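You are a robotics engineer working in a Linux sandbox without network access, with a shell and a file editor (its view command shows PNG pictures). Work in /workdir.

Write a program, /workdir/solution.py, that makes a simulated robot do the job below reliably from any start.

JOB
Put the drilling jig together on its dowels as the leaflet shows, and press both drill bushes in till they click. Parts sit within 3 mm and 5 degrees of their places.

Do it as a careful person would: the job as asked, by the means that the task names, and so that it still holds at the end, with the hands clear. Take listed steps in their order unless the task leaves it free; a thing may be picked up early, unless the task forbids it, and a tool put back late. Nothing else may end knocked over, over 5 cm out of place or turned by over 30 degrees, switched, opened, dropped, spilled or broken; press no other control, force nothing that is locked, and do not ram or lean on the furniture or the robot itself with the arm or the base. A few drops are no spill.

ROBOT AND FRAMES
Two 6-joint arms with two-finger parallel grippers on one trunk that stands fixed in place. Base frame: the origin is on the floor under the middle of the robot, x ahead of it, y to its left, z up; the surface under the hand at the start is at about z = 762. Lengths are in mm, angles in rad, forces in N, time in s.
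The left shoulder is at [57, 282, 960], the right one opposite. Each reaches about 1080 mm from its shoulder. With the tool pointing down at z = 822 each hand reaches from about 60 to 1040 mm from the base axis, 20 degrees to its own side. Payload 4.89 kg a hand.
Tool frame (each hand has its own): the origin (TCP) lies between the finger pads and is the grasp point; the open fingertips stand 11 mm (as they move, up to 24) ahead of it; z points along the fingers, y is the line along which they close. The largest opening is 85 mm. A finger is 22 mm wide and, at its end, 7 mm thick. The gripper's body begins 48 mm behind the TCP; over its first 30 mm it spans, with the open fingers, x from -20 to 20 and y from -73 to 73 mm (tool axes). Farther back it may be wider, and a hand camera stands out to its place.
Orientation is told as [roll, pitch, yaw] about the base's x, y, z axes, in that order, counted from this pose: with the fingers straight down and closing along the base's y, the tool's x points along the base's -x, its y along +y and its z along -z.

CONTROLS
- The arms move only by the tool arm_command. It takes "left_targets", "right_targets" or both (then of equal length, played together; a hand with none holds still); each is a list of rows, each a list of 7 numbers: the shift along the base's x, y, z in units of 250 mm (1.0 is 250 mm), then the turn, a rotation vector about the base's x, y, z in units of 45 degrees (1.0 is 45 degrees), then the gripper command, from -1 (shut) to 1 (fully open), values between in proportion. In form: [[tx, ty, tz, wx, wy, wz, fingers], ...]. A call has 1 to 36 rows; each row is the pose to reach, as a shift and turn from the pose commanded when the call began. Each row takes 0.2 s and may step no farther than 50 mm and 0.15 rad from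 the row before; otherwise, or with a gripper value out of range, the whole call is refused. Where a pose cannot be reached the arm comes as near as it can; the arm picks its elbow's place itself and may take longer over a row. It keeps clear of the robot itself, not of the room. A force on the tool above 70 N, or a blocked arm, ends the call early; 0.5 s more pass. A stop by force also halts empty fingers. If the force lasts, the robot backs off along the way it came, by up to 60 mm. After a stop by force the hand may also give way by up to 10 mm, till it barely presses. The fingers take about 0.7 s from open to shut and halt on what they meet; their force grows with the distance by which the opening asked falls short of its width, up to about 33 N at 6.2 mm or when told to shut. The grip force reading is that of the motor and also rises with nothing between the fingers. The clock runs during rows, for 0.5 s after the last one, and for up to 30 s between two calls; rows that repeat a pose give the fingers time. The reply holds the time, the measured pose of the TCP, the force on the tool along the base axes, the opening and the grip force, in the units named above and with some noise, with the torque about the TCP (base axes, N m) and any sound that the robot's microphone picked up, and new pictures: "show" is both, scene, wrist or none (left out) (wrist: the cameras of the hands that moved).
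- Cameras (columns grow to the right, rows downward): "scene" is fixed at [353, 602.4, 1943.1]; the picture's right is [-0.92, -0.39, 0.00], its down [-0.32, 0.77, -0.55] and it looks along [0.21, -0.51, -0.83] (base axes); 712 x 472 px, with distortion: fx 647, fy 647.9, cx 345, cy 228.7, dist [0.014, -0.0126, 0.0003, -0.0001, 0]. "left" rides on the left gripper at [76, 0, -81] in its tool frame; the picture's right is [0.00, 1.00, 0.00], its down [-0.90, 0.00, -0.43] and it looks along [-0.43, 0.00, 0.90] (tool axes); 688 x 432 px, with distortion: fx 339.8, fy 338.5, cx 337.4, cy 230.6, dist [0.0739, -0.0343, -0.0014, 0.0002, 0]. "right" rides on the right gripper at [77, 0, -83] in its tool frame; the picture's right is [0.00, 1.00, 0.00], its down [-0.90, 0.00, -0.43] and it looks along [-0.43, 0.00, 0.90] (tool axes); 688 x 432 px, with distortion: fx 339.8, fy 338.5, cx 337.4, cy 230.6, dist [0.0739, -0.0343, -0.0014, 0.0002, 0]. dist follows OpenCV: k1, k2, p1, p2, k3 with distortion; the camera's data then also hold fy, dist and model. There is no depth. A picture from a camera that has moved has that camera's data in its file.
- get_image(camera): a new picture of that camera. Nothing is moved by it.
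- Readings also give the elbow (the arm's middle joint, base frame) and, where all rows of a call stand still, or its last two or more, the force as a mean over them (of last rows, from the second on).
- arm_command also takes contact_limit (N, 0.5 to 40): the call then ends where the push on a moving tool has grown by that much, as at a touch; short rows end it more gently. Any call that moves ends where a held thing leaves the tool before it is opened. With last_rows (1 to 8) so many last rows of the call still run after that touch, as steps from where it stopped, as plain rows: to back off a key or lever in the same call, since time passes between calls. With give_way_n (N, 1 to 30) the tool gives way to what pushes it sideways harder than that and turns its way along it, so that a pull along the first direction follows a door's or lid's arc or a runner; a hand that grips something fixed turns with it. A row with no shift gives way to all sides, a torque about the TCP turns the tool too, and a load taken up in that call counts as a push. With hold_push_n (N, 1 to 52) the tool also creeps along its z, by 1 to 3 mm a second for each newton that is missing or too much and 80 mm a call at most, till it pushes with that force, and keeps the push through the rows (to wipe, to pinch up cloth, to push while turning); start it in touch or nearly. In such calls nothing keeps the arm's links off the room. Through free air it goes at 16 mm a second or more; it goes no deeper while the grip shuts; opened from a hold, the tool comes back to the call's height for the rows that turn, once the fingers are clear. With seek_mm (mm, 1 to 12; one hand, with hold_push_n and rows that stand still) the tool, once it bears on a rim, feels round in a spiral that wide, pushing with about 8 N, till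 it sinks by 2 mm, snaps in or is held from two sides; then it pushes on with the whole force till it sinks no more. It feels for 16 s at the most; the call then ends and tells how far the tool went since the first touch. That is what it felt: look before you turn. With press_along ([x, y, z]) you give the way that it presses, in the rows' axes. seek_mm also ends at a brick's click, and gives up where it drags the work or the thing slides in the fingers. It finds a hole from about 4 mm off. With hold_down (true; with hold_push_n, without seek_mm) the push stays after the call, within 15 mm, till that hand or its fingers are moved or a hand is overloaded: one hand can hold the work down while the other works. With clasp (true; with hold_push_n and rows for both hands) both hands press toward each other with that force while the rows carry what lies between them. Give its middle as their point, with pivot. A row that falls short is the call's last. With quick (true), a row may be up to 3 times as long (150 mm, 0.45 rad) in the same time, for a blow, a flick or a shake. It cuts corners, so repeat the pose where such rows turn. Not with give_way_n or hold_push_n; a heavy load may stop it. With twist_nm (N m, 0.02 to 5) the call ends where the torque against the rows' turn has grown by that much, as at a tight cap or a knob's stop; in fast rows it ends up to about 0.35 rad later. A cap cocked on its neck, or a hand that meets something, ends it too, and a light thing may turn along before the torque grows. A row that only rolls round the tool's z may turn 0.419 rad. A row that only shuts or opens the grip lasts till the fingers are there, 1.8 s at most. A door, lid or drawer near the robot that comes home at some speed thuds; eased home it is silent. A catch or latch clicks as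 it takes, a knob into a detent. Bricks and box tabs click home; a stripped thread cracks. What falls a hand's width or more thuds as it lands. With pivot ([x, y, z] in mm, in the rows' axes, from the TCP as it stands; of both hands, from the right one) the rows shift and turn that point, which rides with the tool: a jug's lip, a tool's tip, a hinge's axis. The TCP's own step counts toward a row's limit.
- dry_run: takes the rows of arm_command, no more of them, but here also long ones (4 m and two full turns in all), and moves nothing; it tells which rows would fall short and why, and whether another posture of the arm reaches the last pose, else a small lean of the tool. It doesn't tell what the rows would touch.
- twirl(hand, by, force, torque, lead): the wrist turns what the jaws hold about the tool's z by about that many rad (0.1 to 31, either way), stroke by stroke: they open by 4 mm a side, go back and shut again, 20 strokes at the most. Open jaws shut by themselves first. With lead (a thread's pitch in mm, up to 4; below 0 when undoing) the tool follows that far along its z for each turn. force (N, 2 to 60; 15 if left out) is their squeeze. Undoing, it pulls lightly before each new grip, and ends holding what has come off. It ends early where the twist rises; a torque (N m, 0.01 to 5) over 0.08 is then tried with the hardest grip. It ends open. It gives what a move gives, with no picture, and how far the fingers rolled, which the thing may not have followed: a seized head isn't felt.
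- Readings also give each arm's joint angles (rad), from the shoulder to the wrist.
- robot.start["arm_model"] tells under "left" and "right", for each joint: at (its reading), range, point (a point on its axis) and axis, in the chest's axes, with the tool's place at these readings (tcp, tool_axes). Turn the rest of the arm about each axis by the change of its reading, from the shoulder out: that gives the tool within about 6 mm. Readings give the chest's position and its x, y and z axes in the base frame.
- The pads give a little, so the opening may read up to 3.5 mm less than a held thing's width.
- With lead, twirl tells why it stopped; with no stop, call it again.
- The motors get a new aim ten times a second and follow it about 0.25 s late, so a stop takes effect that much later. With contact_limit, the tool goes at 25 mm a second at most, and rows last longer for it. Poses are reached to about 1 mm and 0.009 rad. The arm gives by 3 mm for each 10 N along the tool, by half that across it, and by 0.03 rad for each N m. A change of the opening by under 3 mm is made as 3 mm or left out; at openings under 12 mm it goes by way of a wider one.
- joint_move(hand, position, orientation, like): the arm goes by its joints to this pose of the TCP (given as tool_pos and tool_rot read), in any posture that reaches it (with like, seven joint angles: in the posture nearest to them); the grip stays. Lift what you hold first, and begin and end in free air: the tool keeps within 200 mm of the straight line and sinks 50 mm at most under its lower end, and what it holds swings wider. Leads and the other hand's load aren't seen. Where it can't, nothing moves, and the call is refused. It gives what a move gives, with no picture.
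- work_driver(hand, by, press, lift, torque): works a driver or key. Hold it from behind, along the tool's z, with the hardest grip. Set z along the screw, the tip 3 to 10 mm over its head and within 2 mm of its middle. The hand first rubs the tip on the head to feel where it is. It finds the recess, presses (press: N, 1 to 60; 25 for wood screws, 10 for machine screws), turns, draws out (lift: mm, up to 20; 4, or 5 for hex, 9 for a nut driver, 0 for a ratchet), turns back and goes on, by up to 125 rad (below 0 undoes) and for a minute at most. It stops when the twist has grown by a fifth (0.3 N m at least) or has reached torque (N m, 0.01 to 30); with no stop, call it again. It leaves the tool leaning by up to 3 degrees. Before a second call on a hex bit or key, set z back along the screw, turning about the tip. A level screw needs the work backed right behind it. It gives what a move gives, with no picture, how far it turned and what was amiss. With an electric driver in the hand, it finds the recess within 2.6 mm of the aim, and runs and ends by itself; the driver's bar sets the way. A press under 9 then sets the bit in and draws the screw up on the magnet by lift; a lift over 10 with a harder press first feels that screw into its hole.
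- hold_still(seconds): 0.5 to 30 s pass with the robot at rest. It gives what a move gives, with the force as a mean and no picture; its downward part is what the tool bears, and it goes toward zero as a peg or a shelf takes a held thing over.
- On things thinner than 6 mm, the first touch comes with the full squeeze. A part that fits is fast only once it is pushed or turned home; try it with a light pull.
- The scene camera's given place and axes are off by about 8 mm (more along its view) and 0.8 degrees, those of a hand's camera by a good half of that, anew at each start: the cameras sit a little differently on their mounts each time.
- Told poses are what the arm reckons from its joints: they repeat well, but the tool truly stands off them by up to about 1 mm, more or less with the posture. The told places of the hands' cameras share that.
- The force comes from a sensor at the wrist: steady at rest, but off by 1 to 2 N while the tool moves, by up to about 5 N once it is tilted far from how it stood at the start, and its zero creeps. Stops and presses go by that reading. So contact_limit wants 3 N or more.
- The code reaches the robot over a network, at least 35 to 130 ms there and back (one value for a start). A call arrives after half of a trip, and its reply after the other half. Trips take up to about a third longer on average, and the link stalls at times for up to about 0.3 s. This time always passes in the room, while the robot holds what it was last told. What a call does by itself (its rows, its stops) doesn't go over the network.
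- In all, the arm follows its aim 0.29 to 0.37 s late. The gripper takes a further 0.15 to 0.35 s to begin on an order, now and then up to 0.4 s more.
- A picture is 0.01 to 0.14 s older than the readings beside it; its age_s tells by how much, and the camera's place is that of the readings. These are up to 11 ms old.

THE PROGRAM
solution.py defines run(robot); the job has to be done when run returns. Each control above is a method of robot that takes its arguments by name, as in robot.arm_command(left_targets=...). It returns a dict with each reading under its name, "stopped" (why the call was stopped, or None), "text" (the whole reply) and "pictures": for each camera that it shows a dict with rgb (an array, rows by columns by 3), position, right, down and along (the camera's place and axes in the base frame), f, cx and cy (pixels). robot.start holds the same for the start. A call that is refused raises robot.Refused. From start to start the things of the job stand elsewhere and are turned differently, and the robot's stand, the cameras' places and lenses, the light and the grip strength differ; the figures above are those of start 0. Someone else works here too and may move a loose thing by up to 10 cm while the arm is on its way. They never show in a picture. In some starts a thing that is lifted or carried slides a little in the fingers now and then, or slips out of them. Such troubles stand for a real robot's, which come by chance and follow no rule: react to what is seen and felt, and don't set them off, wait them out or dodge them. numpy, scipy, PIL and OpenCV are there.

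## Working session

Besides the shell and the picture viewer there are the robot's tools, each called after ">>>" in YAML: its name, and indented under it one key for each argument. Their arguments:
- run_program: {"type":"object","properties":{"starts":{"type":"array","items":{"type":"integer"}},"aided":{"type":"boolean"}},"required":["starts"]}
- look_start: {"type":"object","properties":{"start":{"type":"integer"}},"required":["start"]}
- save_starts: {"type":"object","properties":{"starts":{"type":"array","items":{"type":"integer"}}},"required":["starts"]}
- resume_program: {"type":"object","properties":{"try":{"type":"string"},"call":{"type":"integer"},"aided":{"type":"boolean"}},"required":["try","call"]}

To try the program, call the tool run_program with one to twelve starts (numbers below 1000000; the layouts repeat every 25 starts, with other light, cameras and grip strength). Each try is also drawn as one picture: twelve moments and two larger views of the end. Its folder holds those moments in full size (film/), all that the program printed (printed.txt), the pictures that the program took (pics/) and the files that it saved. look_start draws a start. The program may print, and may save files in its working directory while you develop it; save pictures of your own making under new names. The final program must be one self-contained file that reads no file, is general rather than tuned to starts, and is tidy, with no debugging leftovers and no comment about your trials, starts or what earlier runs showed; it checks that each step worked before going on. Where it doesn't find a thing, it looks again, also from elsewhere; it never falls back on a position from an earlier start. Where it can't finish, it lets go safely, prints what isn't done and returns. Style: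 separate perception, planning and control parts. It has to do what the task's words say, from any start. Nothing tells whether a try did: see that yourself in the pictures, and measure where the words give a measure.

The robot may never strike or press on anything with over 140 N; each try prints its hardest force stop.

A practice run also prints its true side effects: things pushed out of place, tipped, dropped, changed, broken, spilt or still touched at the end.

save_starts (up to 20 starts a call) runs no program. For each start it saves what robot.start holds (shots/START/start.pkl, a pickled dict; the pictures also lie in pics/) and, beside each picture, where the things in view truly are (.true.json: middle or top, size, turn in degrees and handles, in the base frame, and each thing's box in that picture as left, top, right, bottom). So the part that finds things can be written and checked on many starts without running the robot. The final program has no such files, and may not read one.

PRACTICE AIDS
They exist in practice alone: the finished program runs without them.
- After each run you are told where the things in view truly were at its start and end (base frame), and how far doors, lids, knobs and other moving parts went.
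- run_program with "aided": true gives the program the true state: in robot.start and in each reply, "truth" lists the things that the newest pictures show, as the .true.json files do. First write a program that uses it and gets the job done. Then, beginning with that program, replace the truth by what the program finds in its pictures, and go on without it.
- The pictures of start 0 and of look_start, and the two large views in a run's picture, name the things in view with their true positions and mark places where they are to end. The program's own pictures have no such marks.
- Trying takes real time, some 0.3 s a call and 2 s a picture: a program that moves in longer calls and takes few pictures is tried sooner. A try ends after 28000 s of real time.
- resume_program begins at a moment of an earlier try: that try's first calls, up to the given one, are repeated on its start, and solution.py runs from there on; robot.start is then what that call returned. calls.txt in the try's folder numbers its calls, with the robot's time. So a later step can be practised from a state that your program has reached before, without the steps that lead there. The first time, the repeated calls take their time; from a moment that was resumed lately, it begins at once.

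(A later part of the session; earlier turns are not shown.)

```bash
cd /workdir; cat dev/p00_head.py dev/p20_view.py dev/p22_calib.py dev/xlib.py
```

```text
"""Puts the drilling jig together: pads, dowels, fence, guide, end stop, bridge and bushes.

Lengths are in mm, angles in rad, forces in N. Poses are 4 x 4 matrices.
"""
import copy
import functools
import itertools
from dataclasses import dataclass

import cv2
import numpy as np
from scipy.optimize import least_squares
from scipy.spatial.transform import Rotation

# ======================================================================================
# Geometry
# ======================================================================================

X, Y, Z = np.eye(3)
DOWN = np.diag([-1.0, 1.0, -1.0])  # the tool's axes at roll = pitch = yaw = 0
rad = np.radians


def batches(items, size):
    return [items[first:first + size] for first in range(0, len(items), size)]


def unit(v):
    return v / (np.linalg.norm(v, axis=-1, keepdims=True) + 1e-12)


def turn(vector):
    """The rotation matrix of a rotation vector."""
    return cv2.Rodrigues(np.asarray(vector, float))[0]


def turn_of(matrix):
    """The rotation vector of a rotation matrix."""
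    return Rotation.from_matrix(matrix).as_rotvec()


def pose(position=(0, 0, 0), rotation=None):
    result = np.eye(4)
    result[:3, 3] = position
    if rotation is not None:
        result[:3, :3] = rotation
    return result


def inverse(a):
    return pose(-a[:3, :3].T @ a[:3, 3], a[:3, :3].T)


def carry(a, points):
    """Points of a frame, told in the frame that its pose is given in."""
    return np.asarray(points, float) @ a[:3, :3].T + a[:3, 3]


def carry_all(poses, points):
    """The same for many poses at once."""
    return points @ poses[:, :3, :3].transpose(0, 2, 1) + poses[:, None, :3, 3]


def shifted(a, shift):
    result = a.copy()
    result[..., :3, 3] += shift
    return result


def nudged(a, step):
    """A pose moved by a shift and a rotation vector, both in its own axes."""
    return a @ pose(step[:3], turn(step[3:]))


def offset(a, b):
    """The step that nudges pose a into pose b."""
    between = inverse(a) @ b
    return np.r_[between[:3, 3], turn_of(between[:3, :3])]


def blend(a, b, share):
    """The pose at that share of the straight way from a to b."""
    return nudged(a, offset(a, b) * share)


def steered(a, points, targets):
    """A pose moved on the level, so that two points that ride with it come as near as can be to two targets."""
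    before, after = ((pair[1] - pair[0]) @ [1, 1j, 0] for pair in (points, targets))
    return pose(targets.mean(0) * (1, 1, 0), turn(Z * np.angle(after / before))) @ shifted(a, -points.mean(0) * (1, 1, 0))


def frame(z_axis, x_hint):
    """Axes with the given z, and x as near to the hint as can be."""
    z_axis = unit(np.asarray(z_axis, float))
    y_axis = unit(np.cross(z_axis, x_hint))
    return np.column_stack([np.cross(y_axis, z_axis), y_axis, z_axis])


def tool_axes(yaw, lean=0.0):
    """Fingers down, leant away from the camera's side by lean, then turned about the vertical."""
    return turn(Z * yaw) @ turn(-Y * lean) @ DOWN


# ======================================================================================
# Perception: pictures and the fitting of shapes to them
# ======================================================================================

FINE = 16  # levels and heights that are kept as whole numbers are counted in parts of this size


def told_place(picture):
    """The camera's pose as the robot tells it."""
    axes = np.column_stack([picture["right"], picture["down"], picture["along"]])
    return pose(picture["position"], Rotation.from_matrix(axes).as_matrix())


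class View:
    """A picture, with the poses of its camera and of the tool that carries the camera."""

    def __init__(self, picture, mount, tool=None, gap=None, cast=(0.0, 0.0)):
        self.raw = picture["rgb"]
        self.focal = np.array([picture["f"], picture.get("fy", picture["f"])])
        self.centre = np.array([picture["cx"], picture["cy"]])
        self.lens = np.array(picture.get("dist", np.zeros(5)), float)
        self.size = np.array(self.raw.shape[1::-1])
        self.tool = np.eye(4) if tool is None else tool
        self.gap, self.cast = gap, cast
        self.fingers = [] if gap is None else [block.moved(self.tool) for block in finger_blocks(gap)]
        self.set_mount(mount)

    @property
    def rgb(self):
        return cv2.GaussianBlur(np.float32(self.raw), (0, 0), 0.7)

    def set_mount(self, mount):
        self.place = self.tool @ mount
        self.eye = self.place[:3, 3]

    def in_tool_frame(self):
        view, back = copy.copy(self), inverse(self.tool)
        view.tool, view.fingers = np.eye(4), [block.moved(back) for block in self.fingers]
        view.set_mount(back @ self.place)
        return view

    def project(self, points):
        """The pixels of points; those behind or far beside the camera land outside the picture."""
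        return self.pixels_of((points - self.eye) @ self.place[:3, :3])

    def pixels_of(self, local):
        depth = np.maximum(local[..., 2], 1e-3)
        x, y = (np.clip(local[..., i] / depth, -1.25, 1.25) for i in (0, 1))
        k1, k2, p1, p2, k3, fx, fy, cx, cy = np.r_[self.lens, self.focal, self.centre].tolist()
        square = x * x + y * y
        bent = np.minimum(square, 1.7)
        scale = 1 + bent * (k1 + bent * (k2 + bent * k3)) + 2 * (p1 * y + p2 * x)
        return np.stack([(x * scale + p2 * square) * fx + cx, (y * scale + p1 * square) * fy + cy], -1)

    def rays(self, pixels):
        flat = (np.reshape(pixels, (-1, 1, 2)) - self.centre) / self.focal
        flat = cv2.undistortPoints(flat, np.eye(3), self.lens).reshape(-1, 2)
        return np.column_stack([flat, np.ones(len(flat))]) @ self.place[:3, :3].T

    def on_level(self, pixels, height):
        """Where the pixels' rays meet a level plane."""
        rays = self.rays(pixels)
        return self.eye + rays * (height - self.eye[2]) / np.minimum(rays[:, 2:], -0.05)

    def within(self, pixels, margin=3):
        return ((pixels > margin) & (pixels < self.size - 1 - margin)).all(-1)

    def shows(self, points, others=()):
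        """Which points lie in the picture with neither the fingers nor other blocks before them."""
        return (self.within(self.project(points)) & ~hidden(self.eye, points, self.fingers[:2], 0.6)
                & ~hidden(self.eye, points, self.fingers[2:], 2.0) & ~hidden(self.eye, points, others, 0.3))

    def open_view(self):
        """Where the picture isn't covered by the fingers; its rim doesn't count."""
        mask = np.zeros(self.raw.shape[:2], np.uint8)
        mask[3:-3, 3:-3] = 1
        for block in self.fingers:
            cv2.fillConvexPoly(mask, cv2.convexHull(self.project(block.skin(15)).astype(np.int32)), 0)
        return cv2.erode(mask, np.ones((7, 7), np.uint8)).astype(bool)

    def index(self, pixels):
        """Indices into the picture's arrays; what lies outside comes onto the rim."""
        return tuple(np.clip(pixels[..., i] + 0.5, 0, int(self.size[i]) - 1).astype(np.intp) for i in (1, 0))

    def colours(self):
        """Each pixel's colour in the terms of Kind.colour."""
        levels = np.log(cv2.blur(self.rgb, (3, 3)) + 4)
        return np.float16(levels[..., ::2] - levels[..., 1:2] - np.float32(self.cast))

    def vivid(self):
        """The picture with its colours strengthened, so that a change of colour counts for more than a shadow."""
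        return np.int16(cv2.transform(self.rgb, FINE * (2.4 * np.eye(3) - 1.4 / 3)))

    def edge_maps(self):
        """For edges that run in each of eight directions, how clearly one lies near each pixel, from 0 to 255."""
        across, down = (cv2.Sobel(self.vivid, cv2.CV_32F, i, 1 - i, scale=0.25 / FINE) for i in (1, 0))
        xx, xy, yy = (cv2.blur((a * b).sum(2), (3, 3)) for a, b in ((across, across), (across, down), (down, down)))
        floor = 3 + 0.05 * np.linalg.norm(np.float32(self.vivid), axis=2) / FINE
        steps = [np.sqrt(np.maximum(xx * s * s - 2 * xy * s * c + yy * c * c, 0))
                 for s, c in ((float(np.sin(a)), float(np.cos(a))) for a in np.arange(8) * np.pi / 8)]
        clear = [np.maximum(step - 1.6 * steps[k - 4], 0) for k, step in enumerate(steps)]
        return np.uint8([cv2.GaussianBlur(cv2.dilate(255 * c / (c + floor), np.ones((3, 3))), (0, 0), 1.0) for c in clear])


def sample(image, pixels):
    """The image's values at pixels (n, m, 2)."""
    return cv2.remap(image, pixels.astype(np.float32), None, cv2.INTER_LINEAR, borderMode=cv2.BORDER_REPLICATE)


@dataclass
class Matches:
    """Points on a shape's edges, and how far across them the picture's edges lie."""

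    points: np.ndarray    # in the shape's frame
    tangents: np.ndarray
    slopes: np.ndarray    # pixels across the edge per mm, in the camera's frame
    shifts: np.ndarray    # pixels
    strength: np.ndarray  # 0 to 1
    kinds: np.ndarray

    def errors(self, in_camera):
        return (self.slopes * carry(in_camera, self.points)).sum(1) - self.shifts


def match_edges(view, place, points, tangents, kinds, reach):
    """Looks across each edge point, up to reach pixels away, for a step in the picture's colour."""
    if not len(points):
        return Matches(points, tangents, points, kinds, kinds, kinds)
    where, along = carry(place, points), tangents @ place[:3, :3].T
    outward = unit(np.cross(along, view.eye - where))
    pixels = view.project(where)
    forward = unit(view.project(where + 0.1 * along) - pixels)
    normal = np.column_stack([-forward[:, 1], forward[:, 0]])
    rate = ((view.project(where + 0.1 * outward) - pixels) * normal).sum(1) / 0.1
    normal *= np.sign(rate)[:, None]

    steps = np.arange(-reach - 1.5, reach + 1.6, 0.5)
    profile = np.mean([sample(view.vivid, (pixels + k * forward)[:, None] + normal[:, None] * steps[:, None])
                       for k in (-1, 0, 1)], axis=0) / FINE
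    change = profile[:, 4:] - profile[:, :-4]
    size = np.linalg.norm(change, axis=2)
    size[(kinds == HOLLOW)[:, None] & (change.sum(2) < 0)] = 0
    before, here, after = size[:, :-2], size[:, 1:-1], size[:, 2:]
    steps = steps[3:-3]
    contrast = here / (12 + 0.18 * np.linalg.norm(profile[:, 3:-3], axis=2))
    merit = np.where((here >= before) & (here > after), np.sqrt(contrast), 0) * np.exp(-0.5 * (steps / reach) ** 2)
    best = np.arange(len(points)), merit.argmax(1)
    fine = 0.25 * (before - after)[best] / ((before - 2 * here + after)[best] - 1e-6)
    strength = np.where(merit[best] > 0, np.clip(contrast[best] * 1.3 - 0.15, 0, 1), 0)
    slopes = (outward * np.abs(rate)[:, None]) @ view.place[:3, :3]
    return Matches(points, tangents, slopes, steps[best[1]] + np.clip(fine, -0.5, 0.5), strength, kinds)


def match_shape(view, shape, place, reach, others=()):
    points, tangents, kinds = shape.seen_from(carry(inverse(place), view.eye))
    shown = view.shows(carry(place, points), others)
    return match_edges(view, place, points[shown], tangents[shown], kinds[shown], reach)


@dataclass
class Belief:
    """A pose with its uncertainty: three shifts and three turns."""

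    place: np.ndarray
    spread: tuple


@dataclass
class Fit:
    place: np.ndarray
    support: float  # the share of the edges in view that the pictures bear out
    whole: float    # the same, but low unless the sides and each of the two ends are borne out
    count: int      # edge points in view


def fit_shape(views, shape, belief, reaches=(6, 4, 2.5, 2), others=()):
    """Moves a shape till its edges lie on those of the pictures."""
    place = belief.place.copy()
    stiffness = np.diag(1 / np.array(belief.spread))

    def strain():
        return stiffness @ np.r_[place[:3, 3] - belief.place[:3, 3], turn_of(place[:3, :3] @ belief.place[:3, :3].T)]

    for reach in reaches:
        found = [match_shape(view, shape, place, reach, others) for view in views]
        points, tangents, shifts, strength, kinds = (np.concatenate([getattr(m, name) for m in found])
                                                     for name in ("points", "tangents", "shifts", "strength", "kinds"))
        if len(points) < 6:
            return Fit(place, 0.0, 0.0, len(points))
        slopes = np.vstack([m.slopes @ view.place[:3, :3].T for m, view in zip(found, views)])
        eyes = np.repeat([view.eye for view in views], [len(m.points) for m in found], axis=0)
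        for tolerance in (reach / 2, reach / 3, reach / 4):
            arms = points @ place[:3, :3].T
            errors = (slopes * (arms + place[:3, 3] - eyes)).sum(1) - shifts
            weights = strength / (1 + (errors / tolerance) ** 2) ** 2
            jacobian = np.hstack([slopes, np.cross(arms, slopes)])
            step = -np.linalg.solve(jacobian.T @ (jacobian * weights[:, None]) + stiffness.T @ stiffness,
                                    jacobian.T @ (weights * errors) + stiffness.T @ strain())
            place = pose(place[:3, 3] + step[:3], turn(step[3:]) @ place[:3, :3])
    long = shape.blocks[0].half.argmax()
    groups = np.where(np.abs(tangents[:, long]) > 0.8, 0, 1 + (points[:, long] > 0))
    weights = np.where(kinds == CREASE, 0.4, 1)
    borne, shown = (np.bincount(groups, w, 3) for w in (weights * np.sqrt(strength) * np.exp(-0.5 * errors**2), weights))
    return Fit(place, borne.sum() / shown.sum(), np.cbrt(np.prod((borne + 1.2) / (shown + 3))), len(points))


# ======================================================================================
# Perception: the base, and how the cameras sit on the hands
# ======================================================================================


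def dark_spots(view):
    """The middles of small dark spots on bright ground."""
    grey = view.rgb.mean(2)
    ground = cv2.morphologyEx(grey, cv2.MORPH_CLOSE, np.ones((33, 33), np.uint8))
    _, labels, stats, middles = cv2.connectedComponentsWithStats((grey < 0.7 * ground).astype(np.uint8))
    width, height, area = stats[:, 2:].T
    bright = sample(ground, middles[None])[0] > 0.65 * np.percentile(grey, 98)
    return middles[(area > 15) & (area < 900) & (area > 0.55 * width * height) & bright
                   & (np.maximum(width, height) < 2.5 * np.minimum(width, height))]


def find_base(view, level):
    """The base's pose, from the pattern of its holes in one picture; None if it doesn't show."""
    pixels = dark_spots(view)
    if len(pixels) < 4:
        return None
    spots = view.on_level(pixels, level) @ [1, 1j, 0]
    holes = HOLES @ [1, 1j, 0]
    guesses = {}
    for (a, b), (i, j) in itertools.product(itertools.combinations(range(len(holes)), 2),
                                            itertools.permutations(range(len(spots)), 2)):
        factor = (spots[j] - spots[i]) / (holes[b] - holes[a])
        if 0.75 < abs(factor) < 1.3:
            origin = spots[i] - factor * holes[a]
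            apart = np.abs((origin + factor * holes)[:, None] - spots)
            pairs = tuple(np.where(apart.min(1) < 4, apart.argmin(1), -1))
            if sum(k >= 0 for k in pairs) >= 4:
                middle = view.eye + (np.array([origin.real, origin.imag, level]) - view.eye) / abs(factor)
                guesses[pairs] = pose(middle, turn(Z * np.angle(factor)))
    fits = [fit_shape([view], BASE, Belief(guess, (9, 9, 9, 0.03, 0.03, 0.05))) for guess in guesses.values()]
    best = max(fits, key=lambda fit: fit.support, default=None)
    return best.place if best and best.support > 0.55 else None


def calibrate(views, bases, mount):
    """How the camera and the gripper truly sit in the told tool frame, and the base's pose.

    bases holds the base's pose as each view shows it with the camera at the told mount.
    """
    seen = [inverse(view.place) @ base for view, base in zip(views, bases)]
    base, gripper = pose(bases[0][:3, 3], turn(Z * turn_of(bases[0][:3, :3])[2])), np.eye(4)
    arm_error = np.array([0.3, 0.3, 0.3, 0.0012, 0.0012, 0.0012])
    gripper_error = np.array([0.6, 0.6, 0.4, 0.002, 0.002, 0.002])
    scale = np.array([1, 1, 1, 0.005, 0.005, 0.005])

    def disagreement(x):
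        return np.concatenate([offset(nudged(base, x[6:]), view.tool @ nudged(mount, x[:6]) @ t) / scale
                               for view, t in zip(views, seen)] + [x[:6] / scale / 30, x[9:11] / 0.002])

    x = least_squares(disagreement, np.zeros(12), x_scale=np.tile(scale, 2)).x
    mount, base = nudged(mount, x[:6]), nudged(base, x[6:])
    for reach in (8, 4, 2):
        of_base, of_fingers = [], []
        for view, t in zip(views, seen):
            view.set_mount(mount)
            of_base.append(match_shape(view, BASE, view.place @ t, 2))
            edges = finger_edges(view.gap)
            of_fingers.append(match_edges(view, view.tool @ gripper, edges[:, :3], edges[:, 3:6], edges[:, 12], reach))

        def errors(x):
            camera, fingers = nudged(mount, x[:6]), nudged(gripper, x[12:18])
            rows = [x[9:11] / 0.002, offset(np.eye(4), fingers) / gripper_error]
            for view, slip, on_base, on_fingers in zip(views, x[18:].reshape(-1, 6), of_base, of_fingers):
                in_camera = inverse(nudged(view.tool, slip) @ camera) @ nudged(base, x[6:12])
                rows += [softened(on_base.errors(in_camera), 0.5) * on_base.strength, slip / arm_error,
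                         softened(on_fingers.errors(inverse(camera) @ fingers), reach / 4) * on_fingers.strength]
            return np.concatenate(rows)

        x = least_squares(errors, np.zeros(18 + 6 * len(views)), x_scale=np.tile(scale, 3 + len(views)), max_nfev=12).x
        mount, base, gripper = nudged(mount, x[:6]), nudged(base, x[6:12]), nudged(gripper, x[12:18])
    return mount, gripper, base


def softened(errors, tolerance):
    """Errors whose squares grow only slowly beyond the tolerance."""
    return np.sign(errors) * tolerance * np.sqrt(np.log1p((errors / tolerance) ** 2))




import pickle,time,traceback
np.set_printoptions(precision=1,suppress=True,linewidth=200,floatmode='fixed')
LOG=open('log.txt','w'); DEG=np.array([1,1,1,57.3,57.3,57.3])
def log(*a): print(*a,file=LOG); LOG.flush()
SAVED=open('views.pkl','wb'); import resource
def keep(tag,view,**kw):
    kw['items']=[((a.blocks and [(b.place,b.half,b.round) for b in a.blocks],a.edges) if isinstance(a,Shape) else a,p) for a,p in kw.get('items',[])]
    pickle.dump(dict(tag=tag,raw=view.raw,focal=view.focal,centre=view.centre,lens=view.lens,tool=view.tool,place=view.place,gap=view.gap,cast=view.cast,**kw),SAVED); SAVED.flush()
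def said(arm):
    L=[l for l in arm.reading['text'].splitlines() if not l.startswith(('left_','right_','chest','time_s','left joints','right joints','hardest'))]
    return ' '.join('LIM' if 'as much as was asked' in l else 'went'+l.split('touch:')[1] if 'first touch:' in l else l.split('): ')[-1].split(';')[0][:90] for l in L)
def truth_error(arm,kind,place):
    """true place less the given one, both relative to the base as this arm has it"""
    T=arm.robot.truth
    if not T: return ''
    o=arm.robot.base
    c=[t for t in T if t['name'].endswith(kind.name)]
    if not c or o is None: return ''
    p=carry(inverse(JOB[0].bench.base),place[:3,3]); R=turn(-Z*rad(o[1]+90))
    t=min(c,key=lambda t:np.linalg.norm(R@(t['centre']-o[0])-p))
    return f"TRUE{R@(t['centre']-o[0])-p} T{t['tilt']}"
JOB=[]; SNAPS={}; RESUME=None
def snapshot(job,step,tries):
    troubled=job.troubled
    P=job.bench.parts; L=job.load
    SNAPS[step,tries]=pickle.dumps(dict(call=job.robot.calls,step=step,tries=tries,troubled=troubled,base=job.bench.base,focus=job.focus,busy=[job.arms.index(a) for a in job.busy],
        parts=[(p.place,p.step) for p in P],first=[p.place for p in job.first_bench.parts],tbase=job.robot.base,failed=job.bench.failed,
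        load=L and (job.arms.index(L.arm),P.index(L.part),L.held,L.width,L.sinking),
        arms=[({k:v for k,v in a.__dict__.items() if k not in('robot','kinematics','reading')},a.kinematics.__dict__) for a in job.arms]))
    pickle.dump(SNAPS,open('snaps.pkl','wb'))
def thaw(d):
    v=View.__new__(View); v.__dict__.update(d); v.raw=cv2.imdecode(d['raw'],1); v.size=np.array(v.raw.shape[1::-1]); v.eye=v.place[:3,3]
    v.fingers=[b.moved(v.tool) for b in finger_blocks(v.gap)]; return v
def restore(robot,S):
    job=Job.__new__(Job); JOB.append(job); job.robot=robot; job.arms=[]; robot.calls=S['call']; robot.base=robot.base or S['tbase']
    for a,k in S['arms']:
        arm=Arm.__new__(Arm); arm.__dict__.update(a); arm.robot=robot; arm.sign=1 if arm.side=='left' else -1; arm.reading=robot.start; arm.kinematics=Kinematics.__new__(Kinematics); arm.kinematics.__dict__.update(k); job.arms.append(arm)
    job.reaches=[a.kinematics for a in job.arms]; job.bench=Bench(); job.bench.base=S['base']; job.first_bench=Bench(); job.unseen=[]; job.troubled=S['troubled']; job.bench.failed=S.get('failed',[]); job.focus=S['focus']; job.busy=[job.arms[i] for i in S['busy']]
    for p,q,(pl,st),f in zip(job.bench.parts,job.first_bench.parts,S['parts'],S['first']): p.place,p.step,q.place=pl,st,f
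    job.first_views=[thaw(d) for d in S.get('views',[])]; L=S['load']
    job.load=L and Load(job.arms[L[0]],Route(job.bench,job.reaches,job.bench.parts[L[1]],S['step']),*L[2:])
    return job
class Spy:
    def __init__(s,r): s.r=r; s.start=r.start; s.Refused=r.Refused; s.now=0; s.truth=None; s.base=None; s.calls=-1; s.note(r.start)
    def note(s,x):
        s.now=x.get('time_s',s.now); s.calls+=1
        for l in x.get('text','').splitlines():
            if 'hardest press' in l and l!=s.__dict__.get('hard'): s.hard=l; log('ARMHIT call',s.calls,l)
            if l.startswith('heard') and 'thud' in l: log('   THUD',l)
        if x.get('truth'):
            s.truth=x['truth']
            for t in s.truth:
                if t['name']=='jig base': s.base=(np.array(t['centre'])+(0,0,12),t['yaw'])
        return x
    def __getattr__(s,k): return lambda **kw: s.note(getattr(s.r,k)(**kw))
_run,_init=run,Job.__init__
def _init2(self,robot): JOB.append(self); _init(self,robot)
Job.__init__=_init2
def run(robot):
    robot=Spy(robot)
    try:
        if RESUME:
            import base64
            S=pickle.loads(base64.b64decode(RESUME)); job=restore(robot,S)
            job.do_step(S['step'])
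            if S['more']: job.work(); job.leave()
        else: _run(robot)
        log('END',robot.now)
    except Exception: log(traceback.format_exc())
    finally: log('MEM',resource.getrusage(0).ru_maxrss//1024)
```

```bash
cd /workdir; cat dev/p16_bench.py dev/p24_board.py dev/p26_find.py; cat dev/e7.py tmp/brief.py
```

```text
@dataclass(eq=False)
class Part:
    kind: Kind
    place: np.ndarray = None  # None while it isn't known, or a hand holds it
    step: int = None          # the step of the leaflet in which it was put into the jig


class Bench:
    """What is known of the things on the bench, in the work frame: the jig's frame as it was first found."""

    def __init__(self):
        self.base = np.eye(4)
        self.parts = [Part(kind) for kind in PARTS]
        self.failed = []  # for each grasp that failed: the part's middle, the tool's pose, and whether nothing was there

    def placed(self, without=None):
        return [part for part in self.parts if part is not without and part.place is not None]

    def blocks(self, without=None):
        return ([block.moved(self.base) for block in ON_BOARD] + ROUND_BOARD
                + [block for part in self.placed(without) for block in part.kind.shape.at(part.place)])

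    def edge_points(self, without=None):
        """Points along the edges of the known things."""
        floors = [rectangle_edges(pocket - 8 * Z, (34.8, 60.8), HOLLOW, 3) for pocket in POCKETS]
        slots = [round_edge(slot * (1, 1, 0) - 4 * Z, 12, 1, HOLLOW) for slot in DOWEL_SLOTS]
        return np.vstack([carry(self.base, edges[:, :3]) for edges in (BASE.edges, *floors, *slots)]
                         + [carry(part.place, part.kind.shape.edges[:, :3]) for part in self.placed(without)]
                         + [block.skin(3) if block.round else carry(block.place, box_edges(2 * block.half, 3)[:, :3])
                            for block in self.blocks(without)])

    def terrain(self, without=None):
        return Terrain(self.blocks(without))

    def goal(self, step):
        return self.base @ STEPS[step][1]

    def loose(self, kind=None):
        """The parts, or those of one kind, that aren't in the jig yet."""
        return [part for part in self.parts if part.step is None and kind in (None, part.kind)]

    def known(self, kind=None):
        """Those of the loose parts whose place is known."""
        return [part for part in self.loose(kind) if part.place is not None]

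    def missing(self):
        return [part for part in self.parts if part.place is None]

    def failures_at(self, place):
        return sum(np.linalg.norm(middle - place[:3, 3]) < 8 for middle, _, _ in self.failed)

    def proved_empty(self, place):
        """Whether the fingers have closed on nothing at a place, and more than once."""
        return sum(empty and np.linalg.norm(middle - place[:3, 3]) < 8 for middle, _, empty in self.failed) > 1

    def open_steps(self):
        return sorted(set(range(len(STEPS))) - {part.step for part in self.parts})

    def jig(self):
        """The shape of the base with all that has been put onto it."""
        shape = BASE
        for part in self.parts:
            if part.step is not None:
                shape = shape.joined(part.kind.shape, inverse(self.base) @ part.place)
        return shape

    def entry(self, step):
        """The goal of a step, moved to where the dowels' tops or the bridge's holes that take the part truly are."""
        kind, goal = STEPS[step][0], self.goal(step)
        fitted = [(part, self.goal(part.step)) for part in self.parts if part.step is not None]
        for part, due in fitted:
            if kind is BUSH and part.kind is BRIDGE:
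                return nearest_equal(BRIDGE, part.place, due) @ inverse(due) @ goal
        tops = np.array([[carry(place, 30 * Z) for place in (nearest_equal(DOWEL, part.place, due), due)] for part, due in fitted
                         if part.kind is DOWEL and kind.shape.at(goal)[0].distance(due[:3, 3] + 18 * Z) < 3])
        return steered(goal, tops[:, 1], tops[:, 0]) if len(tops) == 2 else goal

    def free_slots(self, kind):
        """The poses in which a part of the kind can stand in a rack."""
        slots = [self.base @ pose(slot) for slot in {DOWEL: DOWEL_SLOTS, BUSH: BUSH_SLOTS}.get(kind, [])]
        return [slot for slot in slots if self.has_room(kind, slot)]

    def next_seats(self, kind):
        """The poses in which a part of the kind can stand at the next step's place, be it home or not."""
        return [shifted(self.goal(step), Z * rise) for step in self.open_steps()[:1] if STEPS[step][0] is kind
                for rise in np.arange(0, kind.depth, 3)]

    def has_room(self, kind, place):
        """Whether a part could be there without being inside another loose one, or one of its kind."""
        inside = carry(place, kind.core)
        return all(block.distance(inside).min() > 0 for other in self.placed() for block in other.kind.shape.at(other.place)
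                   if other.step is None or other.kind is kind)

    def seated(self, step):
        """The part that stands in a step's place and only needs to be pressed home; None if there's none."""
        kind, goal = STEPS[step][0], self.goal(step)
        for part in self.known(kind):
            off = offset(nearest_equal(kind, goal, part.place), part.place)
            if kind is DOWEL:  # it may lean in its hole
                off[:2] -= np.cross(off[3:], Z)[:2] * (off[2] + 14)
            if np.hypot(*off[:2]) < 3.5 and abs(off[2]) < kind.depth - 1 and np.linalg.norm(off[3:]) < rad(16):
                return part
        return None

    def move_base(self, base):
        """Takes a new pose of the base; what lies on the board has gone along with it."""
        change = base @ inverse(self.base)
        for part in self.placed():
            if ON_BOARD[0].moved(self.base).distance(part.place[:3, 3] * (1, 1, 0) + BOARD_LEVEL * Z) < 1:
                part.place = change @ part.place
        self.base = base


def find_board(views):
    """The rough pose of the jig's frame, from the green of the board under it; None if too little shows."""
    level, cell = BENCH_HEIGHT - BENCH_LEVEL + BOARD_LEVEL, 8
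    points = np.stack(np.broadcast_arrays(np.arange(200, 1300, cell)[:, None], np.arange(-700, 700, cell), level), -1)
    green = np.zeros(points.shape[:2], bool)
    for view in views:
        pixels = view.project(points)
        r, g, b = np.moveaxis(sample(cv2.blur(view.rgb, (3, 3)), pixels), -1, 0)
        green |= view.within(pixels) & (g > 0.97 * r) & (g > 1.15 * b) & (g * g > 1.3 * r * b) & (g > 25)
    green = cv2.morphologyEx(green.astype(np.uint8), cv2.MORPH_OPEN, np.ones((3, 3), np.uint8))
    _, labels = cv2.connectedComponents(cv2.dilate(green, np.ones((9, 9), np.uint8)))
    areas = np.bincount(labels[green > 0], minlength=1) * cell**2
    if areas.max() < 25000:
        return None
    spots = points[(labels == areas.argmax()) & (green > 0), :2].astype(np.float32)
    middle, (width, length), angle = cv2.minAreaRect(spots)
    axes = turn(Z * rad((angle + 90 * (width > length) + 90) % 180 - 90))
    return pose(np.r_[middle, BENCH_HEIGHT - BENCH_LEVEL] - axes @ (ON_BOARD[0].place[:3, 3] * X), axes)


# ======================================================================================
# Perception: finding the parts
# ======================================================================================


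@dataclass
class Sighting:
    place: np.ndarray
    support: float  # 0 to 1: how well the edges in view bear it out; enough for a part that is known to be there
    merit: float    # 0 to 1: how well its whole outline and its colour do


def colour_cast(views):
    """The colour that the green board has in a camera's pictures."""
    grid = np.array(list(itertools.product(range(-105, 180, 10), range(-300, 300, 10), [BOARD_LEVEL + 1])))
    colours = np.vstack([view.colours[view.index(view.project(grid[view.shows(grid, ON_BOARD)]))] for view in views], dtype=float)
    return np.median(colours[colours[:, 0] < np.median(colours[:, 0]) + 0.1], axis=0)


def likeness(view, kind, index):
    """How much the picture's pixels look like the kind, from 0 to 1."""
    return 1 / (1 + (((view.colours[index] - np.float32(kind.colour)) / np.float32(kind.variance)) ** 2).sum(-1) ** 2 / 4)


def colour_votes(view, kind, places):
    """For each pose, how many points inside the part have its colour, and how many are in view."""
    in_camera = np.float32(inverse(view.place) @ places)
    index = view.index(view.pixels_of(carry_all(in_camera, np.float32(kind.core))))
    shown = view.open_view[index]
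    return (likeness(view, kind, index) * shown).sum(1), shown.sum(1)


def edge_votes(view, kind, places, count=45):
    """For each pose, how many points on the part's edges lie on edges of the picture, and how many are in view."""
    in_camera = np.float32(inverse(view.place) @ places)
    axes, middle = in_camera[:, :3, :3].transpose(0, 2, 1), in_camera[:, None, :3, 3]
    rows = np.float32(kind.shape.edges[::len(kind.shape.edges) // count | 1])
    points, tangents = rows[:, :3] @ axes + middle, rows[:, 3:6] @ axes
    eyes = -(middle @ in_camera[:, :3, :3])[:, 0]
    facing = np.any([eyes @ n.T > (n * rows[:, :3]).sum(1) for n in (rows[:, 6:9], rows[:, 9:12])], axis=0)
    if kind.round:
        for block in kind.shape.blocks:
            heights = block.place[2, 3] + np.linspace(-0.8, 0.8, int(block.half[2] / 2.5))[:, None] * block.half[2]
            core = middle + heights * axes[:, 2:]
            aside = unit(np.cross(axes[:, 2:], core)) * block.half[0]
            points = np.concatenate([points, core + aside, core - aside], axis=1)
        added = points.shape[1] - len(rows)
        tangents = np.concatenate([tangents, axes[:, 2:].repeat(added, 1)], axis=1)
        facing = np.concatenate([facing, np.ones((len(places), added), bool)], axis=1)
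    way = tangents[..., :2] * points[..., 2:] - points[..., :2] * tangents[..., 2:]
    direction = np.rint(np.arctan2(way[..., 1], way[..., 0]) * 8 / np.pi).astype(np.intp) % 8
    index = view.index(view.pixels_of(points))
    shown = facing & view.open_view[index]
    return (view.edge_maps[(direction, *index)] * shown).sum(1) / 255, shown.sum(1)


def share(votes, views, kind, places, doubt):
    """The share of votes over all views; doubt is so many votes against, for poses that hardly show."""
    yes, count = np.zeros((2, len(places)))
    for view in views:
        for near in batches(np.flatnonzero(view.within(view.project(places[:, :3, 3]), -20)), 2000):
            found = votes(view, kind, places[near])
            yes[near] += found[0]
            count[near] += found[1]
    return yes / (count + doubt)


def likely_spots(views, kind, terrain, known_edges, middle, reach):
    """Spots of a grid where the pictures have the kind's colour, and edges near by that no known thing explains."""
    spacing = 2.5 if kind.round else 4.0
    low, high = np.maximum(middle[:2] - reach, SEARCHED[0]), np.minimum(middle[:2] + reach, SEARCHED[1])
    spots = np.stack(np.meshgrid(*(np.arange(a, b, spacing) for a, b in zip(low, high)), [0.0]), -1).reshape(-1, 3)
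    spots[:, 2] = terrain.height(spots)
    spots = spots[np.min([block.distance(spots + 7 * Z) for block in ROUND_BOARD], axis=0) > 10]
    yes, count = np.zeros((2, len(spots)))
    for view in views:
        scale = view.focal[0] / (view.eye[2] - BOARD_LEVEL)

        def widened(image, radius):
            return cv2.dilate(image, np.ones((int(radius * scale) * 2 + 1,) * 2, np.uint8))

        explained = np.uint8(~view.open_view)
        explained[view.index(view.project(known_edges))] = 1
        strange = cv2.blur(view.edge_maps.max(0) * (1 - widened(explained, 4.5)), (7, 7))
        colour = likeness(view, kind, ...)
        index = view.index(view.project(spots + 7 * Z))
        yes += view.open_view[index] * (widened(strange, 6 if kind.round else 20)[index] > 63) * widened(colour, 2.5)[index]
        count += view.open_view[index]
    return spots[yes > np.maximum(0.6 * count, 0.5)]


def resting_places(kind, terrain, spots):
    """The poses in which the kind can rest with its middle over the spots: flat, or leaning on what is next to it."""
    angles, radii = np.linspace(0, 2 * np.pi, 24, endpoint=False), np.arange(1.0, kind.radius, 2)
    ways = np.column_stack([np.cos(angles), np.sin(angles), 0 * angles])
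    rises = terrain.height(spots[:, None, None] + radii[:, None, None] * ways) - spots[:, 2:, None]
    nearest = (rises > 3).any(2).argmax(1)
    rises = rises[np.arange(len(spots)), nearest]
    away = -unit((rises > 3) @ ways)[:, None]
    step = np.where(rises > 3, rises, np.inf).min(1)[:, None]
    apart = np.where(np.isfinite(step), radii[nearest, None], np.inf)
    places = []
    for rest in kind.rests:
        standing = kind.round and abs(rest[2, 2]) > 0.99
        span = np.pi if kind.reversible else 2 * np.pi
        yaws = [0] if standing else np.linspace(0, span, int(span * max(kind.radius, 16) / 5), endpoint=False)
        axes = np.array([turn(Z * yaw) @ rest for yaw in yaws])
        lift = -(kind.skin @ rest[2]).min()
        extent = (np.abs(away[:, 0] @ axes) @ np.abs(kind.skin).max(0)).T
        leaning = (apart < extent - 3) & (kind is not BUSH)
        angle = foot = np.zeros(leaning.shape)
        for _ in range(5):
            foot = (np.where(leaning, apart, 0) - lift * np.sin(angle)) / np.cos(angle)
            angle = np.where(leaning, np.arcsin(np.clip(step / np.maximum(foot + extent, 1), 0, 0.85)), 0)
        tipped = Rotation.from_rotvec((np.cross(Z, away) * angle[..., None]).reshape(-1, 3)).as_matrix()
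        found = np.tile(np.eye(4), (*angle.shape, 1, 1))
        found[..., :3, :3] = tipped.reshape(*angle.shape, 3, 3) @ axes
        found[..., :3, 3] = spots[:, None]
        found[..., 2, 3] += np.where(leaning, step, 0) - foot * np.sin(angle) + lift * np.cos(angle)
        places.append(found[(angle < 1) & (foot > -4)])
    return np.concatenate(places)


def sighting(views, kind, place, others, spread=3.0, level=False):
    """Refines a pose in which the part is thought to rest, and tells how well the pictures bear it out."""
    views = [view for view in views if view.shows(carry(place, kind.core), others).mean() > 0.25]
    if not views:
        return Sighting(place, 0.0, 0.0)

    def fitted(near, rise, tip):
        belief = Belief(near, (spread, spread, rise, tip, tip, spread / max(kind.radius, 20)))
        return fit_shape(views, kind.shape, belief, others=others)

    def better(fit, other):
        return other if other.whole > fit.whole + 0.02 else fit

    fit = fitted(place, 0.5, 0.01)
    if len(views) > 1 and not level:
        fit = better(fit, fitted(place, 3, 0.15))
    along = fit.place[:3, 2 if kind.round else 0]
    if kind.radius > 25 and abs(along[2]) < 0.7 and fit.support > 0.25:  # its sides don't tell where its ends are
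        slides = np.arange(-0.4, 0.4, 1.5 / kind.radius) * kind.radius
        places = np.array([shifted(fit.place, along * slide) for slide in slides])
        best = share(functools.partial(edge_votes, count=400), views, kind, places, 25).argmax()
        if abs(slides[best]) > 2:
            fit = better(fit, fitted(places[best], 0.5, 0.01))
    inside = carry(fit.place, kind.core)
    votes = np.concatenate([likeness(view, kind, view.index(view.project(inside[view.shows(inside, others)])))
                            for view in views])
    return Sighting(fit.place, fit.support * fit.count / (fit.count + 10), fit.whole * min(1, votes.sum() / (len(votes) + 1) / 0.7))


def promising_places(views, bench, part, middle, reach):
    """A few distinct poses of the part, within reach of a point, that the pictures roughly agree with."""
    kind, terrain = part.kind, bench.terrain(part)
    spots = likely_spots(views, kind, terrain, bench.edge_points(part), middle, reach)
    if not len(spots):
        return []
    found = []
    for some in batches(spots, 400):
        places = resting_places(kind, terrain, some)
        colour = np.minimum(share(colour_votes, views, kind, places, 2), 0.7) / 0.7
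        found.append((np.float32(places[colour > 0.3]), colour[colour > 0.3]))
    places, colour = map(np.concatenate, zip(*found))
    best = np.flatnonzero(colour > 0.6 * colour.max(initial=0))
    score = colour[best] * share(functools.partial(edge_votes, count=14), views, kind, places[best], 8)
    best = best[np.argsort(-score)[:8000]]
    places, score = places[best], colour[best] * share(edge_votes, views, kind, places[best], 25)
    chosen = []
    while len(chosen) < 9 and score.max(initial=0) > 0.08:
        chosen.append(np.float64(places[score.argmax()]))
        apart = np.linalg.norm(places[:, :3, 3] - chosen[-1][:3, 3], axis=1)
        alike = (places[:, :3, 2] @ chosen[-1][:3, 2] > 0.7) if kind is BUSH else True
        score[(apart < max(kind.radius / 3, 9)) & alike] = 0
        score[apart < kind.radius] *= 0.85
    return chosen


def find_seated(views, bench, part):
    """Sightings of the part in the racks and in the jig."""
    others = bench.blocks(part)
    return ([sighting(views, part.kind, slot, others, 1.0, level=True) for slot in bench.free_slots(part.kind)]
            + [sighting(views, part.kind, seat, others, 1.5) for seat in bench.next_seats(part.kind)])


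def find_resting(views, bench, part, middle, reach):
    """Sightings of the part as it lies on or leans against things within reach of a point."""
    others = bench.blocks(part)
    return [sighting(views, part.kind, place, others) for place in promising_places(views, bench, part, middle, reach)]


def fit_jig(views, bench, others):
    """The jig's fit, near to where it was or else wherever it has been moved."""
    jig = Kind("jig", bench.jig())
    fit = fit_shape(views, jig.shape, Belief(bench.base, (0.6, 0.6, 0.2, 0.0005, 0.0005, 0.003)), (6, 3, 2), others)
    if fit.support > 0.55 or fit.count < 100:
        return fit
    shifts = np.array(list(itertools.product(np.arange(-110, 111, 4), np.arange(-110, 111, 4), [0])))
    places = np.concatenate([shifted(np.repeat([nudged(bench.base, np.r_[0, 0, 0, Z * rad(yaw)])], len(shifts), 0), shifts)
                             for yaw in range(-20, 21, 2)])
    best = np.argsort(-share(edge_votes, views, jig, places, 25))[:2000]
    best = best[np.argsort(-share(functools.partial(edge_votes, count=400), views, jig, places[best], 100))[:8]]
    fits = [fit_shape(views, jig.shape, Belief(place, (4, 4, 0.2, 0.0005, 0.0005, 0.03)), others=others) for place in places[best]]
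    return max([fit] + [other for other in fits if other.support > fit.support + 0.15], key=lambda fit: fit.support)


def fit_held(views, kind, held, sinking):
    """Where a part is in the tool's frame. It may have turned between the pads since it was held so, and slid down.

    sinking is the way down, in the tool's frame, as the part was taken up.
    """
    ways = unit(np.array([sinking, -views[0].tool[2, :3]]) * (1, 0, 1))
    views = [view.in_tool_frame() for view in views]
    stayed = fit_shape(views, kind.shape, Belief(held, (0.5, 0.15, 0.8, 0.003, 0.015, 0.003)))
    shaken = fit_shape(views, kind.shape, Belief(held, (1.2, 0.15, 1.2, 0.003, 0.015 if kind.round else 0.035, 0.003)))
    stayed = shaken if shaken.support > stayed.support + 0.05 else stayed
    if stayed.support > 0.8:
        return stayed
    slides = np.array([way * length + np.cross(way, Y) * aside for way in ways
                       for length in np.arange(0, 21, 1.25) for aside in (-1.5, 0, 1.5)])
    pivot = pose(Z * (tip_ahead(views[0].gap) - 8))
    turned = [pivot @ pose(rotation=turn(Y * angle)) @ inverse(pivot) @ held for angle in np.linspace(-0.5, 0.5, 29)]
    places = np.concatenate([shifted(np.repeat([a], len(slides), 0), slides) for a in turned])
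    cores = carry_all(places, kind.core)
    score = share(edge_votes, views, kind, places, 12) - np.linalg.norm(cores - carry(held, kind.core), axis=2).mean(1) / 400
    fits = []
    for _ in range(6):
        best = score.argmax()
        fits.append(fit_shape(views, kind.shape, Belief(places[best], (1, 0.15, 1.2, 0.003, 0.025, 0.003)), (4, 2.5, 2)))
        score[np.linalg.norm(cores - cores[best], axis=2).max(1) < 3] = 0

    def weight(fit):
        return fit.support * min(1, fit.count / (0.9 * stayed.count + 1)) - 0.4 * np.linalg.norm(offset(held, fit.place)[3:])

    slid = max(fits, key=weight)
    return slid if weight(slid) > stayed.support + 0.1 else stayed


def squared_in_fingers(kind, held, closing):
    """A part's pose in the tool's frame once the pads have centred it and turned the given axis of it along their line."""
    axis = held[:3, :3] @ closing
    if kind.round and not closing[2]:
        axis = unit(Y - held[:3, 2] * held[1, 2])
    axes = turn(np.cross(axis, Y) * np.sign(axis[1])) @ held[:3, :3]
    return pose(held[:3, 3] * (1, 0, 1), axes)

def run(robot):
    import base64
    robot=Spy(robot)
    np.set_printoptions(precision=2)
    try:
        S=pickle.loads(base64.b64decode(RESUME)); job=restore(robot,S); step=S['step']
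        for arm in job.arms[::-1]:
          for x,y,yaw,lean in ((0,-60,0,0),(0,-60,0,0),(0,-60,40,0),(0,-60,80,0),(0,-60,80,0),(0,-60,-60,0),(0,100,0,0),(0,100,-80,0),(0,0,0,30),(-150,0,0,0)):
            p=job.picture_of(arm,(x,y,0),200,yaw,lean)
            if not p: continue
            d0=told_place(p[0])@inverse(arm.told_mount); T0=arm.told_pose
            arm.stand(1,show='wrist'); r=arm.reading
            cam=told_place(r['pictures'][arm.side]); T=arm.told_pose
            d=cam@inverse(arm.told_mount)
            log(arm.side,x,y,yaw,lean,'cam less reading',d[:3,3]-T[:3,3],turn_of(d[:3,:3]@T[:3,:3].T)*57.3,'get_image',d0[:3,3]-T0[:3,3],'moved',(T-T0)[:3,3],list(r['pictures']))
    except Exception: log(traceback.format_exc())
import sys,re,glob
# brief.py RUN : one line a start
for d in sorted(glob.glob(f'/workdir/runs/{sys.argv[1]}_start*'),key=lambda d:int(d.split('start')[-1])):
    L=open(d+'/log.txt').read().splitlines(); out=[]; s=int(d.split('start')[-1])
    for l in L:
        w=l.split()
        if not w: continue
        if w[0]=='STEP': cur=w[1]; out.append(f'|{cur}' if w[3]=='0' else '+')
        elif w[0]=='SEEK': out.append(f'S{float(w[2]):.0f}')
        elif w[0]=='more': out.append(f'm{float(w[2]):.0f}')
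        elif w[0]=='press' and w[1]!='8' and not(w[1]=='28' and int(cur)>11): out.append(f'p{w[1]}:{float(w[3]):.0f}')
        elif w[0]=='set': out.append('stop')
        elif w[0]=='TROUBLE': out.append('<'+' '.join(w[1:])[:60]+'>')
        elif w[0]=='ARMHIT': out.append('!!'+l)
        elif w[0] in('drag','THUD'): out.append(w[0])
        elif w[0] in('END','GAVE','MEM'): out.append(l[:9])
        elif 'Error' in l or 'Trouble:' in l or 'Refused' in l: out.append('!!'+l[:150])
        elif w[0]=='held':
            v=[float(x) for x in re.search(r'\[(.*?)\]',l).group(1).split()]
            if max(map(abs,v))>2.5: out.append('slid'+str(v).replace(' ',''))
    print(s,f'(L{s%25})',re.sub(r'(\|\d+ )+(?=\|)','',' '.join(out)))
```

```bash
cd /workdir; cat runs/022*/log.txt | cut -c1-220; cat dev/p30_kin.py
```

```text
right 0 -60 0 0 cam less reading [ 0.05  0.46 -0.14] [ 0.01 -0.01 -0.09] get_image [ 0.05  0.46 -0.24] moved [0.00 0.00 0.00] ['right']
right 0 -60 0 0 cam less reading [-0.05  0.46 -0.14] [ 0.01 -0.01 -0.09] get_image [ 0.05  0.46 -0.14] moved [0.10 0.00 0.00] ['right']
right 0 -60 40 0 cam less reading [-0.52 -0.23 -0.11] [-0.02  0.04 -0.04] get_image [-0.52 -0.23 -0.11] moved [0.00 0.00 0.00] ['right']
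right 0 -60 80 0 cam less reading [-0.65 -1.47 -0.10] [-0.06  0.09 -0.09] get_image [-0.65 -1.47 -0.20] moved [ 0.00  0.00 -0.10] ['right']
right 0 -60 80 0 cam less reading [-0.65 -1.47 -0.10] [-0.06  0.09 -0.09] get_image [-0.65 -1.47 -0.10] moved [0.00 0.00 0.00] ['right']
right 0 -60 -60 0 cam less reading [ 1.16  0.04 -0.18] [-0.01 -0.01 -0.09] get_image [ 1.26  0.04 -0.18] moved [0.00 0.00 0.00] ['right']
right 0 100 0 0 cam less reading [ 0.08  0.08 -0.13] [ 0.08  0.06 -0.01] get_image [ 0.09  0.09 -0.22] moved [ 0.00  0.00 -0.10] ['right']
right 0 100 -80 0 cam less reading [ 1.14 -0.22  0.18] [-0.04 -0.06 -0.12] get_image [ 1.14 -0.22  0.08] moved [ 0.00  0.00 -0.10] ['right']
right 0 0 0 30 cam less reading [ 0.16  0.02 -0.40] [ 0.06 -0.02  0.01] get_image [ 0.16  0.02 -0.31] moved [0.00 0.00 0.10] ['right']
right -150 0 0 0 cam less reading [ 0.15 -0.22 -0.14] [ 0.05  0.03 -0.07] get_image [ 0.14 -0.12 -0.15] moved [0.00 0.10 0.00] ['right']
left 0 -60 0 0 cam less reading [-0.10 -0.25  0.14] [-0.03 -0.03  0.06] get_image [-0.10 -0.36  0.05] moved [ 0.00 -0.10 -0.10] ['left']
left 0 -60 0 0 cam less reading [-0.10 -0.25  0.05] [-0.03 -0.04  0.06] get_image [-0.10 -0.25  0.05] moved [0.00 0.00 0.00] ['left']
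left 0 -60 40 0 cam less reading [0.25 0.37 0.18] [-0.03  0.08  0.08] get_image [0.14 0.28 0.08] moved [-0.10 -0.10  0.00] ['left']
left 0 -60 80 0 cam less reading [ 0.31  0.18 -0.03] [0.03 0.04 0.05] get_image [ 0.31  0.18 -0.13] moved [0.00 0.00 0.00] ['left']
left 0 -60 80 0 cam less reading [0.18 0.22 0.04] [0.00 0.04 0.04] get_image [0.18 0.23 0.04] moved [ 0.00 -0.10  0.00] ['left']
left 0 -60 -60 0 cam less reading [-0.26 -0.26 -0.21] [0.02 0.00 0.10] get_image [-0.26 -0.26 -0.21] moved [0.00 0.00 0.00] ['left']
left 0 100 0 0 cam less reading [ 0.10 -0.22  0.31] [0.07 0.03 0.01] get_image [ 0.09 -0.21  0.30] moved [0.00 0.00 0.00] ['left']
left 0 100 -80 0 cam less reading [-0.25 -0.24  0.04] [-0.03 -0.06  0.07] get_image [-0.25 -0.14  0.04] moved [0.00 0.00 0.00] ['left']
left 0 0 0 30 cam less reading [-0.21 -0.06 -0.09] [0.01 0.04 0.10] get_image [-0.21 -0.06 -0.09] moved [0.00 0.00 0.10] ['left']
left -150 0 0 0 cam less reading [ 0.14 -0.32  0.06] [0.01 0.01 0.01] get_image [ 0.14 -0.32  0.16] moved [0.00 0.00 0.10] ['left']
# ======================================================================================
# Planning: the arms' reach, the room to move in, and ways through it
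# ======================================================================================


class Kinematics:
    """One arm's joints and links. The right arm is reckoned as it is, the left as its mirror image."""

    def __init__(self, start, side):
        model = start["arm_model"][side]
        points, axes = np.array(model["point"]), np.array(model["axis"])
        self.mirror = np.array([1.0, 1.0 if side == "right" else -1.0, 1.0])
        self.root = points[0] + start["chest position"]
        across = axes[1]

        def length(a, b):
            return np.linalg.norm(np.cross(b - a, across))

        self.upper, self.fore = length(points[1], points[3]), length(points[3], points[4])
        self.aside = abs((points[5] - points[0]) @ across)
        self.wrist = abs((points[6] - points[5]) @ axes[5])
        self.hand = abs((model["tcp"] - points[5]) @ axes[6])
        self.origin = np.eye(4)  # the work frame's pose, as this arm reckons it

    @property
    def shoulder(self):
        return carry(inverse(self.origin), self.root)

    def parked(self, other=False):
        """The pose in which this hand, or the other one, waits out of the way."""
        place = self.root + np.array([390, -50, 110]) * self.mirror
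        return inverse(self.origin) @ pose(place * (1, -1 if other else 1, 1), DOWN)

    def joints(self, tools):
        """The elbow-up joint angles for tool poses (n, 4, 4); NaN where out of reach."""
        tools = self.origin @ np.reshape(tools, (-1, 4, 4))
        x_axis, z_axis = tools[:, :3, 0] * self.mirror, tools[:, :3, 2] * self.mirror
        wrist = (tools[:, :3, 3] - self.root) * self.mirror - self.hand * z_axis
        with np.errstate(invalid="ignore"):
            pan = np.arctan2(wrist[:, 1], wrist[:, 0]) - np.arcsin(self.aside / np.hypot(*wrist[:, :2].T))
            ahead = np.column_stack([np.cos(pan), np.sin(pan), 0 * pan])
            across = np.cross(Z, ahead)
            swing = np.arccos(np.clip((z_axis * across).sum(1), -1, 1))
            pitch = np.arctan2(-(z_axis * ahead).sum(1), -z_axis[:, 2])
            link = ahead * np.cos(pitch)[:, None] - Z * np.sin(pitch)[:, None]
            roll = np.arctan2((np.cross(-link, x_axis) * z_axis).sum(1), -(link * x_axis).sum(1))
            end = wrist - self.wrist * link
            out, up = (end * ahead).sum(1), end[:, 2]
            elbow = np.arccos((out**2 + up**2 - self.upper**2 - self.fore**2) / (2 * self.upper * self.fore))
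        lift = np.arctan2(out, up) - np.arctan2(self.fore * np.sin(elbow), self.upper + self.fore * np.cos(elbow))
        return np.column_stack([pan, lift, elbow, lift + elbow - pitch, swing, roll])

    def chain(self, joints):
        """The tool poses and the points (n, 4, 3) of elbow, forearm's end and the two wrist joints."""
        pan, lift, elbow, bend, swing, roll = (q[:, None] for q in np.reshape(joints, (-1, 6)).T)
        ahead = X * np.cos(pan) + Y * np.sin(pan)
        across = np.cross(Z, ahead)
        pitch = lift + elbow - bend
        link = ahead * np.cos(pitch) - Z * np.sin(pitch)
        z_axis = across * np.cos(swing) - (ahead * np.sin(pitch) + Z * np.cos(pitch)) * np.sin(swing)
        x_axis = -link * np.cos(roll) - np.cross(z_axis, link) * np.sin(roll)
        knee = self.upper * (ahead * np.sin(lift) + Z * np.cos(lift))
        end = knee + self.fore * (ahead * np.sin(lift + elbow) + Z * np.cos(lift + elbow))
        first = end + self.aside * across
        second = first + self.wrist * link
        points = np.stack([knee, end, first, second], axis=1) * self.mirror + self.root
        x_axis, z_axis = x_axis * self.mirror, z_axis * self.mirror
        tools = np.tile(np.eye(4), (len(points), 1, 1))
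        tools[:, :3] = np.stack([x_axis, np.cross(z_axis, x_axis), z_axis, points[:, 3] + self.hand * z_axis], axis=2)
        back = inverse(self.origin)
        return back @ tools, carry(back, points)

    @staticmethod
    def slack(joints):
        """How far the joints are from a stop or a stretched or folded posture; below 0 where they can't go."""
        pan, lift, elbow, bend, swing, roll = np.moveaxis(joints, -1, 0)
        pitch = lift + elbow - bend
        room = [elbow - 0.22, 2.55 - elbow, rad(168) - np.abs(roll), rad(62) - np.abs(swing - np.pi / 2),
                pitch + rad(95), rad(62) - pitch, lift + 0.6, rad(100) - np.abs(pan)]
        return np.nan_to_num(np.min(room, axis=0), nan=-1.0)
```

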